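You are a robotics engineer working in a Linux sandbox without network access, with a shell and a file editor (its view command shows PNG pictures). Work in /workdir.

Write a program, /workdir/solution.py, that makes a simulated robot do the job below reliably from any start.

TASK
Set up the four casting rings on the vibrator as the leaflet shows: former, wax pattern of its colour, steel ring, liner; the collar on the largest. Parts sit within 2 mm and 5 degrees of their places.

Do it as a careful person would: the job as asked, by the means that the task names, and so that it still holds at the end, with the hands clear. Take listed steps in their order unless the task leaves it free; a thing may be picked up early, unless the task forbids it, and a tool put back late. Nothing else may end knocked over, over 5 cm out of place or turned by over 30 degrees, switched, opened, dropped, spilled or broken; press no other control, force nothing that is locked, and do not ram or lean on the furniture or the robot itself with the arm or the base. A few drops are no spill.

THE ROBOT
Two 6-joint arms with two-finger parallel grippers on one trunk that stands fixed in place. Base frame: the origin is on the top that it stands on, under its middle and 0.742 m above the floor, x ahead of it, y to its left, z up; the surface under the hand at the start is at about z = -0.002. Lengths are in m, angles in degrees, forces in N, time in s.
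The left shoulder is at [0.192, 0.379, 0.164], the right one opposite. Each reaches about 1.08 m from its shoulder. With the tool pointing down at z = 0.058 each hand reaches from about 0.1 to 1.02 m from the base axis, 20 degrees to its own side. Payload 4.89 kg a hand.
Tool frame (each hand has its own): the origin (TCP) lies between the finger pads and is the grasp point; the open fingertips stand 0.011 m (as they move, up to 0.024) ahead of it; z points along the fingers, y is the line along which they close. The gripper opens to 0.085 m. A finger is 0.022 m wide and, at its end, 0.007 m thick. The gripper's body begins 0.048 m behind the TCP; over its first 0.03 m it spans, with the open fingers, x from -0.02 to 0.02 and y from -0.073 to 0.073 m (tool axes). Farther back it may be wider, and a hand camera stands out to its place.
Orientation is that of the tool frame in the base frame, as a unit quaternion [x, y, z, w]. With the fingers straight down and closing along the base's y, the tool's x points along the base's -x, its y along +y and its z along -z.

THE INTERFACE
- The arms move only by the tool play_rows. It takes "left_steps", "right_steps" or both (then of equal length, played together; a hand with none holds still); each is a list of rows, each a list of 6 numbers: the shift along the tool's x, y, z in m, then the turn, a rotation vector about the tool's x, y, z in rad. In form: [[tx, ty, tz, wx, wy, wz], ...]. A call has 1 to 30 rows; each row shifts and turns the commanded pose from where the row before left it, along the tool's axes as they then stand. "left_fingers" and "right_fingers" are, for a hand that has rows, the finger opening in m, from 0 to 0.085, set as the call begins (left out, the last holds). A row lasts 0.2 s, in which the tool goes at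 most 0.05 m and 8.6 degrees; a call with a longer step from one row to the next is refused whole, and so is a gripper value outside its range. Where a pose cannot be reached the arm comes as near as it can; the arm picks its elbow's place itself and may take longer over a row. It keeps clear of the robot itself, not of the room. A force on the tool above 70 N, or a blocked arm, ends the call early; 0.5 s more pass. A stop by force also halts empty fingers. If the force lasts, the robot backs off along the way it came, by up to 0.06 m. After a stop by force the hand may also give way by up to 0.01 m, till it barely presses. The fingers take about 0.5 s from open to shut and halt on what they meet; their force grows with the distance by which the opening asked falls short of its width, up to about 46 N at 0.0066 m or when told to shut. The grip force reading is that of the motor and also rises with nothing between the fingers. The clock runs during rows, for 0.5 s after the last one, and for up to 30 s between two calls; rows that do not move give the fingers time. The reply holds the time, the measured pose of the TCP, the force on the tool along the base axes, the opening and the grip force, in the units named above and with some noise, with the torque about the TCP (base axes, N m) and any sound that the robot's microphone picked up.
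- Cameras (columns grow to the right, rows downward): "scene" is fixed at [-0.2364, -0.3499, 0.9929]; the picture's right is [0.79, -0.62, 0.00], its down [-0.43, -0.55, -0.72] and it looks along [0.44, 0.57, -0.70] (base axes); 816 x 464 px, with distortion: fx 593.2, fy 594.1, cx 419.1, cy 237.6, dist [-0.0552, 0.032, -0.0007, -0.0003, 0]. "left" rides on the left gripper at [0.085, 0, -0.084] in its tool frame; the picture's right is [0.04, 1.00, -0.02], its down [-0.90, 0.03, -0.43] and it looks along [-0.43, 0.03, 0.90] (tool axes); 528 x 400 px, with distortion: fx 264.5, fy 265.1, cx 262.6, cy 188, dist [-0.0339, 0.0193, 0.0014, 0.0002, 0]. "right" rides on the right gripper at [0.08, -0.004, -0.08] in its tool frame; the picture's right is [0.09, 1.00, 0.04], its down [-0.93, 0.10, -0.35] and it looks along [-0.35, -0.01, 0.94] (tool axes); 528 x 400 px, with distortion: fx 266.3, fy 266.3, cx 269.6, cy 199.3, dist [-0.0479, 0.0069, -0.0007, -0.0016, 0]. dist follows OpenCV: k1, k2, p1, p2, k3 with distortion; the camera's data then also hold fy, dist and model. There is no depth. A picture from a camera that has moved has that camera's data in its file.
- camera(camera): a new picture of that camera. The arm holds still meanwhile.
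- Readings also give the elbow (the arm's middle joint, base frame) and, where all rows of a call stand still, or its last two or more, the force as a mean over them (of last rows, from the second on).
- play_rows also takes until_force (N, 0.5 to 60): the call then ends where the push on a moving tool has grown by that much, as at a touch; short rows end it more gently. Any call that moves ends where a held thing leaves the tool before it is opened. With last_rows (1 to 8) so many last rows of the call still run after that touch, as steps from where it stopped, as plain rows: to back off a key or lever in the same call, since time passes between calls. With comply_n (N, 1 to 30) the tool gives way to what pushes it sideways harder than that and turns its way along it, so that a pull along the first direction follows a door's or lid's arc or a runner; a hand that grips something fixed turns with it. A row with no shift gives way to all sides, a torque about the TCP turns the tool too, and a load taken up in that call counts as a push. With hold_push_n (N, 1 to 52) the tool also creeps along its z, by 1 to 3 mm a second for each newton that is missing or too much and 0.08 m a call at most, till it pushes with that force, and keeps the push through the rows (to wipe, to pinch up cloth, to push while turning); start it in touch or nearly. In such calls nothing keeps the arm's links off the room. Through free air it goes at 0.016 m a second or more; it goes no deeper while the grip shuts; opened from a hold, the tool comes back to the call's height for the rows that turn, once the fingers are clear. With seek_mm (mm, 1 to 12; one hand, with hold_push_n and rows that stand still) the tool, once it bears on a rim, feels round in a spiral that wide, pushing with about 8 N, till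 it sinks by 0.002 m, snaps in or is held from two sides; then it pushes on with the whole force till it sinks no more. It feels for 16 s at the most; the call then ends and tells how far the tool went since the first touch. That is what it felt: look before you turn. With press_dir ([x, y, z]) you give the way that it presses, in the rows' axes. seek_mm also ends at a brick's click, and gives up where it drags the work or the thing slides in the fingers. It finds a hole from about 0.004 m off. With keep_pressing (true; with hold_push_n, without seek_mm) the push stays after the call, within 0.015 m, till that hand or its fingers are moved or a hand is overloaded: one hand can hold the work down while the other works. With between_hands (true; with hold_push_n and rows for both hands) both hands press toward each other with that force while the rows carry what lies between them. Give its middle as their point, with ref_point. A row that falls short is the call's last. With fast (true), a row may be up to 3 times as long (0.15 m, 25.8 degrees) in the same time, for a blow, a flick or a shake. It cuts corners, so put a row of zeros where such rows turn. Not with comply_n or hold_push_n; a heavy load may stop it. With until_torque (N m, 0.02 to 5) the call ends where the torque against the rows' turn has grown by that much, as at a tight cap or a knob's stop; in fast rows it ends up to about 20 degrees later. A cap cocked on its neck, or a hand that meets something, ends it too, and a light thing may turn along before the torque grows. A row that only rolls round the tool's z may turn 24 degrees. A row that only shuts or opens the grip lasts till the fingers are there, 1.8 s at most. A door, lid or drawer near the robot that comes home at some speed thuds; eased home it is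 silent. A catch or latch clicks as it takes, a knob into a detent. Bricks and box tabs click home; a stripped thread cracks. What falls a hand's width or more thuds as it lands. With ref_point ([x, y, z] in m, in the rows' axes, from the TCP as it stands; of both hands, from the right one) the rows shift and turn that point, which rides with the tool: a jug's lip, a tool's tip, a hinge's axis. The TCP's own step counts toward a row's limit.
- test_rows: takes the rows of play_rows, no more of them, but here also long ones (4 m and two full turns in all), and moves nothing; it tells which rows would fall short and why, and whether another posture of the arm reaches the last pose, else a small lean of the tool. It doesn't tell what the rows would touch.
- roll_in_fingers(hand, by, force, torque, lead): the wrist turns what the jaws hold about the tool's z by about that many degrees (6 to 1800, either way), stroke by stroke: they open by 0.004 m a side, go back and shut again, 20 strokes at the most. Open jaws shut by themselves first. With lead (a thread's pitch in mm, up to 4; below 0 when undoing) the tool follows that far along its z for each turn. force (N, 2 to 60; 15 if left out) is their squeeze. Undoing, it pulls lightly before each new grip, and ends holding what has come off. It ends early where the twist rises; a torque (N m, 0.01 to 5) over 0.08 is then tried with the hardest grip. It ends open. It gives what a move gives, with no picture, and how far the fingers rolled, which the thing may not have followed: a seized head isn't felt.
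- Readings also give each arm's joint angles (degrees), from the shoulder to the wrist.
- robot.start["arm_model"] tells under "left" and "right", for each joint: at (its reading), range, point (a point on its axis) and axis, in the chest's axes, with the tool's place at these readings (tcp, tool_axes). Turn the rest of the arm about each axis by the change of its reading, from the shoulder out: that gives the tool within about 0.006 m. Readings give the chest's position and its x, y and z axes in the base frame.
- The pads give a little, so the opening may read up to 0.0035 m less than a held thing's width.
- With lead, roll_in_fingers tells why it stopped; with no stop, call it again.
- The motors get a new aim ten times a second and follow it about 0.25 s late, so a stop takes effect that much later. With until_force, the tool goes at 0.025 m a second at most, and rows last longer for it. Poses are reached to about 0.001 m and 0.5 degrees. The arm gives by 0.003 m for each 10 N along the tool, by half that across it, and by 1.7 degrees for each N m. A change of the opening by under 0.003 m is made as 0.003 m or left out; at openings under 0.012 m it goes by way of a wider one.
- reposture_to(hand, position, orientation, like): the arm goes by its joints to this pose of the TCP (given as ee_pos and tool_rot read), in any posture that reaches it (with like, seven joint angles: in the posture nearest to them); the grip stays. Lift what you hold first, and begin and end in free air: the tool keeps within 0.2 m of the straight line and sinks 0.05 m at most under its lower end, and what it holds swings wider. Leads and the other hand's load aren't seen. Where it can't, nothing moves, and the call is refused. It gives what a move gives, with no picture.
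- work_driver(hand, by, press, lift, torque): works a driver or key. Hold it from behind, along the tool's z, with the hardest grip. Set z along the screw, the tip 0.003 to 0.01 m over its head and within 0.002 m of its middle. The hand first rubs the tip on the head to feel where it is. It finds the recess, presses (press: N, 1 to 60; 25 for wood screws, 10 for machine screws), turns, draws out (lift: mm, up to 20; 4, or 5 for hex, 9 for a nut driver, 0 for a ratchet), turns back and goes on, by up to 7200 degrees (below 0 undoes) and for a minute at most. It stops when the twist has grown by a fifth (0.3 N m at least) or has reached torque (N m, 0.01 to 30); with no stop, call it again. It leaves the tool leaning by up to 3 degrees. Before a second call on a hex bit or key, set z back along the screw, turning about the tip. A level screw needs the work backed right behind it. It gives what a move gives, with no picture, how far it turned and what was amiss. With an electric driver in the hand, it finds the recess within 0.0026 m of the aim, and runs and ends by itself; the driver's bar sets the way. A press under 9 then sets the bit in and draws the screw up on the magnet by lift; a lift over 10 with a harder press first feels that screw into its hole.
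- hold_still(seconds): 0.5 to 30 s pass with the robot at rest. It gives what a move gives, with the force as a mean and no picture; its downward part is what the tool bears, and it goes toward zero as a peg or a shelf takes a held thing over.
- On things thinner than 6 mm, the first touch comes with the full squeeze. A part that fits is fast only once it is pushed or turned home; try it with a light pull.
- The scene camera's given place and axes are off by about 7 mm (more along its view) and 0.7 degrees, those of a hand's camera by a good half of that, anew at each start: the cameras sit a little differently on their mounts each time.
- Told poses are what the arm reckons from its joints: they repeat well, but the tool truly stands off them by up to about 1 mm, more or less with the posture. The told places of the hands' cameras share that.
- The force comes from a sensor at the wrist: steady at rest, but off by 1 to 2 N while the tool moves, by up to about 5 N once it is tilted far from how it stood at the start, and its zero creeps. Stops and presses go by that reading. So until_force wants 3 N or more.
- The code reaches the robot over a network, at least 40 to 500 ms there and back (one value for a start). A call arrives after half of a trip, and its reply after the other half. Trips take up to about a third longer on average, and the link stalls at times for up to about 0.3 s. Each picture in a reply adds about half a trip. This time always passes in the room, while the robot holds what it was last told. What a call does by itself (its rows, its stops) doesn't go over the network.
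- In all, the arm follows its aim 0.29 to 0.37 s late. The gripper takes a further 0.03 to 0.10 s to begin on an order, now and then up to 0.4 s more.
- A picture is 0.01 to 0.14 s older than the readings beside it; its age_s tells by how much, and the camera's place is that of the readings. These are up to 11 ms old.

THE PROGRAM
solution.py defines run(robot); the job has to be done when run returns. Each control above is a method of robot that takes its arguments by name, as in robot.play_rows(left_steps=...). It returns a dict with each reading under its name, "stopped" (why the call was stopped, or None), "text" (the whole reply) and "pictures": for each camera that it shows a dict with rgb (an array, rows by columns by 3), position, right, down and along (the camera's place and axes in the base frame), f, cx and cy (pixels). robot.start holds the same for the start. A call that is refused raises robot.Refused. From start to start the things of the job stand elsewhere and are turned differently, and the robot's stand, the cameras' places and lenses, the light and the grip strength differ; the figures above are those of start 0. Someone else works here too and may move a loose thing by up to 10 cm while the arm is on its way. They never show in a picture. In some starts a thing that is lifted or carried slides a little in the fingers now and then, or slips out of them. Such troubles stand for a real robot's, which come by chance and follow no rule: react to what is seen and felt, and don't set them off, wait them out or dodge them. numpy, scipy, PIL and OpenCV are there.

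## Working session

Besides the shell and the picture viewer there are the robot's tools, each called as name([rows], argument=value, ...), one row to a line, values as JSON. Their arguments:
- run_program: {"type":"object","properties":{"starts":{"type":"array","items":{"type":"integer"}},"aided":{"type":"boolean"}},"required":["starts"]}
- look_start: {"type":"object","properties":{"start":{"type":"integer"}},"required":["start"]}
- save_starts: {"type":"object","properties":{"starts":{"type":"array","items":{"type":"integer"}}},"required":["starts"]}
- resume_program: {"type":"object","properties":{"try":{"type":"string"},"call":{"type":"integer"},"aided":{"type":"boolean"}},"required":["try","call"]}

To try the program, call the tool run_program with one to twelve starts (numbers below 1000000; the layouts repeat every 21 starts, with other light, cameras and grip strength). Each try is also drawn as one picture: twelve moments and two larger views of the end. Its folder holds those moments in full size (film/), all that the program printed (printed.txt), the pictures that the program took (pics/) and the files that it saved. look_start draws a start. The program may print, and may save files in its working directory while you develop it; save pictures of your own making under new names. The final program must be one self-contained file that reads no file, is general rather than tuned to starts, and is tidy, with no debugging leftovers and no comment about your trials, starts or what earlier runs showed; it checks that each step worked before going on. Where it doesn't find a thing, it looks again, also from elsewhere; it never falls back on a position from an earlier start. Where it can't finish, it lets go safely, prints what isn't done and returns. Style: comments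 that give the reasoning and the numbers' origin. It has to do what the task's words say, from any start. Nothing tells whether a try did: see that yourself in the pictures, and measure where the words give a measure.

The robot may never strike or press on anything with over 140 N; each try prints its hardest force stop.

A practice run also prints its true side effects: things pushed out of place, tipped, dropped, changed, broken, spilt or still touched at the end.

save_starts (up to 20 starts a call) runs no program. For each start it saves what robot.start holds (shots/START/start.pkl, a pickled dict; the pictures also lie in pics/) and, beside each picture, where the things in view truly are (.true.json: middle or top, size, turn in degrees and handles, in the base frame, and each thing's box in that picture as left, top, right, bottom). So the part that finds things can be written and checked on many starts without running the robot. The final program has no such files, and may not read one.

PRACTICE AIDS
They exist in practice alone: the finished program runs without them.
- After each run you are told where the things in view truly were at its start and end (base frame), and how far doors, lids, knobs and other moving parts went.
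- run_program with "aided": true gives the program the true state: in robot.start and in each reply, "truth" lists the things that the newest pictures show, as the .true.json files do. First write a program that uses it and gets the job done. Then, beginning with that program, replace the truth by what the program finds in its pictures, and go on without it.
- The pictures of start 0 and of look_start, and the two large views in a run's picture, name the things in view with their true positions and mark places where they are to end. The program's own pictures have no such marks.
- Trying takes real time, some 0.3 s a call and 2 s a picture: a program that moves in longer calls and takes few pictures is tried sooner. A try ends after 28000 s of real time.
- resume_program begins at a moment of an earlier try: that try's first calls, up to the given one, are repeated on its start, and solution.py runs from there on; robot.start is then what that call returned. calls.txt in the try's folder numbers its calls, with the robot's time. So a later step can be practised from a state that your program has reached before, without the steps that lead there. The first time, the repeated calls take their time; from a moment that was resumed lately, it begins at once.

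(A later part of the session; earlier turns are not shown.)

```bash
cd /workdir && wc -l src/*.py devwrap.py devhooks.py && tail -25 runs/018_start11/out.txt | cut -c1-200 && echo ------- && tail -25 runs/018_start17/out.txt | cut -c1-200; ls runs/018_start11
```

```text
   111 src/a_base.py
   251 src/b_kit.py
   268 src/c_vision.py
   206 src/d_robot.py
   153 src/e_moves.py
   267 src/f_survey.py
   148 src/g_plan.py
   250 src/h_transfer.py
    54 src/i_job.py
     4 src/z_run.py
    34 devwrap.py
    80 devhooks.py
  1826 total
                                     ~~~~~~~~~~~~~^^^^^^^^^^^^^^^^^^^^^^^^^^^^^^^^^^^^^^^^
  File "solution.py", line 1668, in succeeds
    step(*arguments)
    ~~~~^^^^^^^^^^^^
  File "solution.py", line 1676, in attempt
    if part.lost and not Search(self.surveyor, part).run():
                         ~~~~~~~~~~~~~~~~~~~~~~~~~~~~~~~^^
  File "solution.py", line 1758, in <lambda>
    old = getattr(cls, name); setattr(cls, name, lambda s, *a, **k: f(old, s, *a, **k))
                                                                    ~^^^^^^^^^^^^^^^^^
  File "solution.py", line 1797, in _
    try: r = old(s)
             ~~~^^^
  File "solution.py", line 1190, in run
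    leads = finder.among(self._resting_poses(finder, grid(centre, reach + 0.15, 3.5 * MM)), self.PLAY, 6)
                         ~~~~~~~~~~~~~~~~~~~^^^^^^^^^^^^^^^^^^^^^^^^^^^^^^^^^^^^^^^^^^^^^^
  File "solution.py", line 1219, in _resting_poses
    tint, count = tint + sample(view.tint(part.colour), pixels), count + sample(view.free, pixels)
                         ~~~~~~^^^^^^^^^^^^^^^^^^^^^^^^^^^^^^^^
  File "solution.py", line 385, in sample
    return cv2.remap(image, rows, None, method).reshape(pixels.shape[:-1] + image.shape[2:])
           ~~~~~~~~~^^^^^^^^^^^^^^^^^^^^^^^^^^^
cv2.error: OpenCV(4.12.0) /io/opencv/modules/imgproc/src/imgwarp.cpp:1713: error: (-215:Assertion failed) dst.cols < SHRT_MAX && dst.rows < SHRT_MAX && src.cols < SHRT_MAX && src.rows < SHRT_MAX in fu

real 849 cpu 114 calls 611 views 115
-------
                                     ~~~~~~~~~~~~~^^^^^^^^^^^^^^^^^^^^^^^^^^^^^^^^^^^^^^^^
  File "solution.py", line 1668, in succeeds
    step(*arguments)
    ~~~~^^^^^^^^^^^^
  File "solution.py", line 1676, in attempt
    if part.lost and not Search(self.surveyor, part).run():
                         ~~~~~~~~~~~~~~~~~~~~~~~~~~~~~~~^^
  File "solution.py", line 1758, in <lambda>
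    old = getattr(cls, name); setattr(cls, name, lambda s, *a, **k: f(old, s, *a, **k))
                                                                    ~^^^^^^^^^^^^^^^^^
  File "solution.py", line 1797, in _
    try: r = old(s)
             ~~~^^^
  File "solution.py", line 1190, in run
    leads = finder.among(self._resting_poses(finder, grid(centre, reach + 0.15, 3.5 * MM)), self.PLAY, 6)
                         ~~~~~~~~~~~~~~~~~~~^^^^^^^^^^^^^^^^^^^^^^^^^^^^^^^^^^^^^^^^^^^^^^
  File "solution.py", line 1219, in _resting_poses
    tint, count = tint + sample(view.tint(part.colour), pixels), count + sample(view.free, pixels)
                         ~~~~~~^^^^^^^^^^^^^^^^^^^^^^^^^^^^^^^^
  File "solution.py", line 385, in sample
    return cv2.remap(image, rows, None, method).reshape(pixels.shape[:-1] + image.shape[2:])
           ~~~~~~~~~^^^^^^^^^^^^^^^^^^^^^^^^^^^
cv2.error: OpenCV(4.12.0) /io/opencv/modules/imgproc/src/imgwarp.cpp:1713: error: (-215:Assertion failed) dst.cols < SHRT_MAX && dst.rows < SHRT_MAX && src.cols < SHRT_MAX && src.rows < SHRT_MAX in fu

real 1890 cpu 284 calls 1431 views 260
calls.txt
film
film.png
log.pkl
out.txt
pics
printed.txt
solution.py
```

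```bash
cd /workdir && cat src/a_*.py src/b_*.py
```

```text
"""Set up the four casting rings on the vibrator, as the leaflet shows.

The hand cameras are first calibrated on the vibrator's four coloured seats, which also gives
the height of the table and the size of the kit.  Every part is then found by fitting its known
outline to the pictures.  For each part the program chooses a hand and a grip that clear
everything around, looks again just before gripping, measures the part in the fingers and its
place on the vibrator, lowers it in under a force guard and looks at the result.

Poses are 4 x 4 matrices in the base frame; most functions also take stacks of them.  Lengths
are in m and angles in rad; MM and DEG convert.
"""
import itertools
from collections import namedtuple

import cv2
import numpy as np
from scipy.optimize import least_squares
from scipy.spatial.transform import Rotation
from scipy.special import erf

MM, DEG = 1e-3, np.pi / 180
X, Y, Z = np.eye(3)


# ------------------------------------------------------------------------------------ geometry

def frame(origin=(0, 0, 0), turn=(0, 0, 0)):
    """The pose with this origin and rotation vector."""
    origin, turn = np.broadcast_arrays(np.asarray(origin, float), np.asarray(turn, float))
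    pose = np.zeros(origin.shape[:-1] + (4, 4))
    matrices = Rotation.from_rotvec(turn.reshape(-1, 3).copy()).as_matrix()
    pose[..., :3, :3] = matrices.reshape(turn.shape + (3,))
    pose[..., :3, 3] = origin
    pose[..., 3, 3] = 1
    return pose


def along(axis, amounts):
    return np.multiply.outer(amounts, axis)


def turned(axis, angles):
    return frame(turn=along(axis, angles))


def raised(pose, heights):
    return frame(along(Z, heights)) @ pose


def nudged(pose, pivot, motions):
    """A pose after shifts and turns (six numbers each) in the axes of a pivot."""
    return pivot @ frame(motions[..., :3], motions[..., 3:]) @ np.linalg.inv(pivot) @ pose


def place_of(pose):
    return pose[..., :3, 3]


def turn_of(pose):
    return Rotation.from_matrix(pose[..., :3, :3]).as_rotvec()


def yaw_of(pose):
    """The part of a pose's rotation that is about the vertical."""
    return np.arctan2(pose[..., 1, 0] - pose[..., 0, 1], pose[..., 0, 0] + pose[..., 1, 1])


def lean_of(pose):
    return np.arccos(np.clip(pose[..., 2, 2], -1, 1))


def carry_points(pose, points):
    return points @ np.swapaxes(pose[..., :3, :3], -1, -2) + pose[..., None, :3, 3]


def length(vectors):
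    return np.sqrt((vectors * vectors).sum(-1))


def unit(vectors):
    return vectors / (length(vectors)[..., None] + 1e-12)


def radial(angles):
    return np.stack([np.cos(angles), np.sin(angles), np.zeros_like(angles)], -1)


def wrapped(angles):
    return (angles + np.pi) % (2 * np.pi) - np.pi


def grid(middle, reach, step):
    """The points of a level square grid that lie within reach of its middle."""
    ticks = np.arange(-int(reach / step), int(reach / step) + 1) * step
    offsets = np.stack(np.meshgrid(ticks, ticks, [0.0]), -1).reshape(-1, 3)
    return middle + offsets[length(offsets) <= reach]


def box_distance(excess):
    """Signed distance from a box, given how far a point lies beyond each pair of its faces."""
    return length(np.maximum(excess, 0)) + np.minimum(excess.max(-1), 0)


def rod_distance(points, start, end):
    rod, offsets = (end - start)[..., None, :], points - start[..., None, :]
    share = np.clip((offsets * rod).sum(-1) / (rod * rod).sum(-1), 0, 1)
    return length(offsets - share[..., None] * rod)


inverse = np.linalg.inv


# ------------------------------------------------------------------------------------- the kit
# Sizes are those of a kit of scale 1, measured on the parts with a calibrated camera.  The whole
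# kit is some percent larger or smaller; that one scale is found at each start.

COLOURS = ("red", "blue", "green", "yellow")            # the leaflet's code, largest set first
SIZES = ("large", "medium", "small", "mini")
SEAT_PLACES = np.array([[1, 1, 0], [1, -1, 0], [-1, 1, 0], [-1, -1, 0]]) * [40.17, 42.17, 0] * MM
VIBRATOR = np.array([160, 169, 58.5]) * MM              # up to the top of its plate
RACK_PIECE = np.array([44, 30, 20]) * MM                # the rack's share of one pattern
LEAFLET_HEIGHT, LEAFLET_LEAN = 0.29, 28 * DEG           # it stands behind the kit, leaning back
RACK_FOOT = 12 * MM                                     # a racked pattern's tip over the table

# What each kind of part goes on, and the height of its foot over the foot of that.
Joint = namedtuple("Joint", "support height")
STACK = {"former": Joint("seat", 0.0), "pattern": Joint("former", 11 * MM),
         "ring": Joint("former", 5.6 * MM), "liner": Joint("ring", 0.0), "collar": Joint("ring", 46 * MM)}

SOCKET = np.array([5.3, 1.8, 19.0]) * MM                # top of a former's cone: radius, wall, height

# A pattern is a peg, a hub and 1 to 4 tooth-shaped heads, each given by (radius, height) along
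# its side.  The heads stand evenly round the axis, the first toward the vibrator's -y, as in the
# leaflet's view from above.
PEG = np.array([[1.2, 0], [2.6, 1.2], [3, 2.8], [3, 8]]) * MM
HUB = np.array([[5.5, 7.7], [5.5, 16.4]]) * MM
HEAD = np.array([[2, 23.4], [4.05, 24.9], [4.4, 27.3], [4.2, 30.9], [3.3, 32]]) * MM
HEAD_SPREAD = np.array([8.7, 6.75, 5.1, 0]) * MM

# An outline is a list of short pieces of edge.  Each has a point on the edge (outer), one on the
# part's own side of it (inner) and the step to the next piece.  On a rim, inner is an edge too.
Outline = namedtuple("Outline", "outer inner step rim seen")


def joined(pieces):
    pieces = [(outer, inner, np.broadcast_to(step, outer.shape),
               np.broadcast_to(rim, outer.shape[:2]), np.broadcast_to(seen, outer.shape[:2]))
              for outer, inner, step, rim, seen in pieces]
    return Outline(*(np.concatenate(field, 1) for field in zip(*pieces)))


class Part:
    """A part or seat.  Its pose has the origin at its foot and z along its axis."""

    def __init__(self, kind, size):
        self.kind, self.size = kind, size
        self.colour = {"ring": "steel", "liner": "white", "collar": "orange"}.get(kind, COLOURS[size])
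        self.name = f"{SIZES[size]} {self.colour} {kind}"
        radius, height = 25 - 3.2 * size, 54 - 3 * size         # of the set's steel ring
        self.radius, self.wall, self.height = MM * np.array({
            "seat": (radius + 8.93, 3.15, 4.9),
            "former": (radius + 4.26, 2.8, 14.8),
            "pattern": (max(HEAD_SPREAD[size] / MM + 4.5, 5.5), 20, 32),
            "ring": (radius, 1.8, height),
            "liner": (radius - 2.1, 1.45, height - 3),
            "collar": (29.0, 3.1, 22)}[kind])
        self.chamfer = {"seat": 1.4, "former": 1.8}.get(kind, 0) * MM    # height of that at its foot
        self.pose = self.first_pose = None                      # where it was last and first seen
        self.lost, self.placed = True, False

    def heads(self):
        count = 4 - self.size
        return HEAD_SPREAD[self.size] * radial(np.arange(count) * 2 * np.pi / count - np.pi / 2)

    def twist(self, yaws):
        """What is left of turns about the axis, once those that change nothing are taken off."""
        count = len(self.heads())
        return wrapped(yaws * count) / count if self.kind == "pattern" and count > 1 else 0 * yaws

    def attitudes(self):
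        """Turns that cover the ways it can come to rest, closely enough for a fit to start from."""
        if self.kind == "pattern":
            count = len(self.heads())
            ends, leans, yaws = (0, 180), (28, 55, 82), np.arange(0, 360, 22.5)
            rolls = np.arange(3 if count > 1 else 1) * 120 / count
        elif self.kind == "former":
            ends, leans, yaws, rolls = (0, 180), (90,), np.arange(0, 360, 15), (0,)
        else:                                                   # a plain tube's ends are alike
            ends, leans, yaws, rolls = (0,), (90,), np.arange(0, 180, 15), (0,)
        angles = np.array([*itertools.product((0,), ends, rolls), *itertools.product(yaws, leans, rolls)]) * DEG
        return turned(Z, angles[:, 0]) @ turned(Y, angles[:, 1]) @ turned(Z, angles[:, 2])

    def outline(self, eyes, count):
        """The edges seen from each of the eyes (own axes), with count pieces to a full rim."""
        return (self._pattern_outline if self.kind == "pattern" else self._tube_outline)(eyes, count)

    def _tube_outline(self, eyes, count):
        bearing = np.arctan2(eyes[:, 1:2], eyes[:, :1])
        flank = np.arccos(np.minimum(self.radius / (length(eyes[:, None, :2]) + 1e-9), 1))

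        def end(radius, wall, height, up, pieces, hollow):
            angles = (np.arange(pieces) + 0.5) * 2 * np.pi / pieces - np.pi
            out = radial(bearing + angles)
            facing = (eyes[:, 2:] - height) * up > 0.25 * length(eyes)[:, None]
            outer = radius * out + height * Z
            inner = outer - np.where(facing[..., None], wall * out, 3 * MM * up * Z)
            step = out[..., [1, 0, 2]] * ((Y - X) * 2 * np.pi * radius / pieces)
            return outer, inner, step, facing & hollow, facing | (np.abs(angles) < flank)

        pieces = [end(self.radius, self.wall, self.height, 1, count, True),
                  end(self.radius, self.wall, self.chamfer, -1, count, self.kind != "former")]
        steps = int(count * self.height / (3 * np.pi * self.radius))
        for side in (-1, 1) if steps else ():
            levels = along(Z, (np.arange(steps) + 0.5) * self.height / steps)
            outer = self.radius * radial(bearing + side * flank) + levels
            inner = self.radius * radial(bearing + side * (flank - 0.6)) + levels
            pieces.append((outer, inner, Z * self.height / steps, False, flank > 0.6))
        if self.kind == "former":
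            outer, inner, step, facing, _ = end(*SOCKET, 1, count // 4, True)
            pieces.append((outer, inner, step, facing, facing))
        return joined(pieces)

    def _pattern_outline(self, eyes, count):
        lumps = [(0 * Z, PEG), (0 * Z, HUB)] + [(foot, HEAD) for foot in self.heads()]
        middles = np.array([foot + side[:, 1].mean() * Z for foot, side in lumps])
        radii = np.array([side[:, 0].max() for _, side in lumps])
        angles = np.arange(count // 3) * 2 * np.pi / (count // 3)
        pieces = []
        for index, (foot, side) in enumerate(lumps):
            # A convex lump's outline is its farthest point in each direction across the sight.
            sight = unit(middles[index] - eyes)[:, None]
            across = unit(np.cross(sight, Z + 1e-6 * X))
            out = np.cos(angles)[:, None] * across + np.sin(angles)[:, None] * np.cross(sight, across)
            level = out * (X + Y)
            corner = side[(np.stack([length(level), out[..., 2]], -1) @ side.T).argmax(-1)]
            outer = foot + corner[..., :1] * unit(level) + corner[..., 1:] * Z
            # For what they hide of each other, the lumps count as balls.
            rays, others = unit(outer - eyes[:, None]), middles - eyes[:, None]
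            ranges = length(others)[:, None]
            misses = ranges ** 2 - (rays @ np.swapaxes(others, 1, 2)) ** 2
            free = ((misses > (1.17 * radii) ** 2) | (ranges >= ranges[..., index, None])).all(-1)
            step = np.cross(sight, out) * radii[index] * angles[1]
            pieces.append((outer, outer - 2.5 * MM * out, step, False, free))
        return joined(pieces)


class Bench:
    """What is known of the table and of all that stands on it."""

    def __init__(self):
        self.scale, self.table = 1.0, 0.0
        self.seats = [Part("seat", size) for size in range(4)]
        # The leaflet's steps in their order; within a step it goes from mini to large.
        self.parts = [Part(kind, size) for kind in ("former", "pattern", "ring", "liner")
                      for size in (3, 2, 1, 0)] + [Part("collar", 0)]
        self.vibrator = None
        self.boxes = {}                                         # name: (middle pose, half sizes)
        # Boxes to keep out of.  At first that is everything lower than a standing leaflet.
        self.zones = [(frame(), np.array([2, 2, LEAFLET_HEIGHT]))]

    def support(self, part):
        return next(other for other in self.seats + self.parts
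                    if (other.kind, other.size) == (STACK[part.kind].support, part.size))

    def is_due(self, part):
        """Whether all that comes before a part in its set is in place."""
        earlier = self.parts[:self.parts.index(part)]
        return self.support(part).pose is not None and all(other.placed for other in earlier
                                                           if other.size == part.size)

    def home(self, part):
        """A part's place: upright and central on its support, and turned as the vibrator is."""
        return frame(place_of(self.support(part).pose) + STACK[part.kind].height * self.scale * Z,
                     yaw_of(self.vibrator) * Z)

    def is_home(self, part, pose):
        """Whether a part is within the task's 2 mm and 5 degrees, less the error of measuring."""
        miss = inverse(self.home(part)) @ pose
        return (length(self.middle(part, miss)[:2]) < 1.7 * MM and abs(place_of(miss)[2]) < 2.5 * MM
                and lean_of(miss) < 4 * DEG and abs(part.twist(yaw_of(miss))) < 4.5 * DEG)

    def mouth(self, part):
        """How high over its place a part first meets its support."""
        top = SOCKET[2] if part.kind == "pattern" else self.support(part).height
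        return (top - STACK[part.kind].height) * self.scale

    def overhead(self, part):
        """How high over its place it passes 15 mm clear; a ring also has the pattern to pass."""
        pattern = (STACK["pattern"].height + HEAD[-1, 1] - STACK["ring"].height) * self.scale
        return (pattern if part.kind == "ring" else self.mouth(part)) + 15 * MM

    def sized(self, pose):
        """The map from a part's sizes at scale 1 to the base frame."""
        return pose * [self.scale, self.scale, self.scale, 1]

    def stand_box(self, name, place, size):
        """Note a box on the table, turned as the vibrator is."""
        half = size * self.scale / 2
        self.boxes[name] = frame([*place[:2], self.table + half[2]], yaw_of(self.vibrator) * Z), half

    def fence_off_leaflet(self, behind):
        """Keep out of a slab that leans back from so far behind the vibrator's middle."""
        half = np.array([0.15, 1.0, LEAFLET_HEIGHT / 2 / np.cos(LEAFLET_LEAN)])
        self.zones = [(self.vibrator @ frame(behind * X, LEAFLET_LEAN * Y) @ frame(half * (X + Z)), half)]

    def distance(self, points, without=(), as_seen=False):
        """Signed distance of each point from the nearest thing.  For a hand, tubes are solid and
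        the zones count; as seen, neither holds."""
        shape, points = points.shape[:-1], points.reshape(-1, 3)
        nearest = points[:, 2] - self.table
        for pose, half in list(self.boxes.values()) + ([] if as_seen else self.zones):
            local = carry_points(inverse(pose), points)
            nearest = np.minimum(nearest, box_distance(np.abs(local) - half))
        for part in self.seats + self.parts:
            if part.pose is None or part in without:
                continue
            bound = np.hypot(part.radius, part.height) * self.scale
            near = np.flatnonzero(length(points - place_of(part.pose)) - bound < nearest)
            local = carry_points(inverse(self.sized(part.pose)), points[near])
            beyond = length(local[:, :2]) - part.radius
            if as_seen:
                beyond = np.maximum(beyond, -part.wall - beyond)
            excess = np.stack([beyond, np.abs(local[:, 2] - part.height / 2) - part.height / 2], -1)
            nearest[near] = np.minimum(nearest[near], box_distance(excess) * self.scale)
        return nearest.reshape(shape)

    def middle(self, part, pose):
        return place_of(pose) + pose[..., :3, 2] * part.height * self.scale / 2

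    def has_room(self, part, pose):
        """Whether a part could be there without sharing the place of another loose one."""
        room = np.ones(pose.shape[:-2], bool)
        for other in self.parts:
            if not (other is part or other.lost or other.placed):
                apart = length(self.middle(part, pose) - self.middle(other, other.pose))
                room &= apart > 0.7 * (part.radius + other.radius) * self.scale
        return room

    def upright(self, part, place, yaw):
        """Of the yaws at which a part looks the same, this takes the one nearest the vibrator's."""
        return frame(place, (yaw_of(self.vibrator) + part.twist(yaw - yaw_of(self.vibrator))) * Z)

    def about_middle(self, part, middles, turns):
        return frame(middles) @ turns @ frame(-part.height * self.scale / 2 * Z)

    def end_for_end(self, part, pose):
        return pose @ frame(part.height * self.scale * Z, np.pi * X)

    def floor(self, part, spots):
        """Where a falling part would be stopped at each spot: as far down as a ball gets that
        is as thick as the part."""
        radius = min(part.radius, part.height / 2) * self.scale
        balls = spots * (X + Y) + (self.table + 0.2) * Z
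        for _ in range(25):
            balls = balls - along(Z, self.distance(balls, [part], as_seen=True) - 0.6 * radius)
        return balls - 0.6 * radius * Z

    def hides(self, eye, points, part):
        """Which points of a part lie behind something else.  Steps are finer than any wall."""
        rays = along(unit(eye - points), np.arange(2, 110, 1.3) * MM)
        return (self.distance(points + rays, [part], as_seen=True) < 0).any(0)
```

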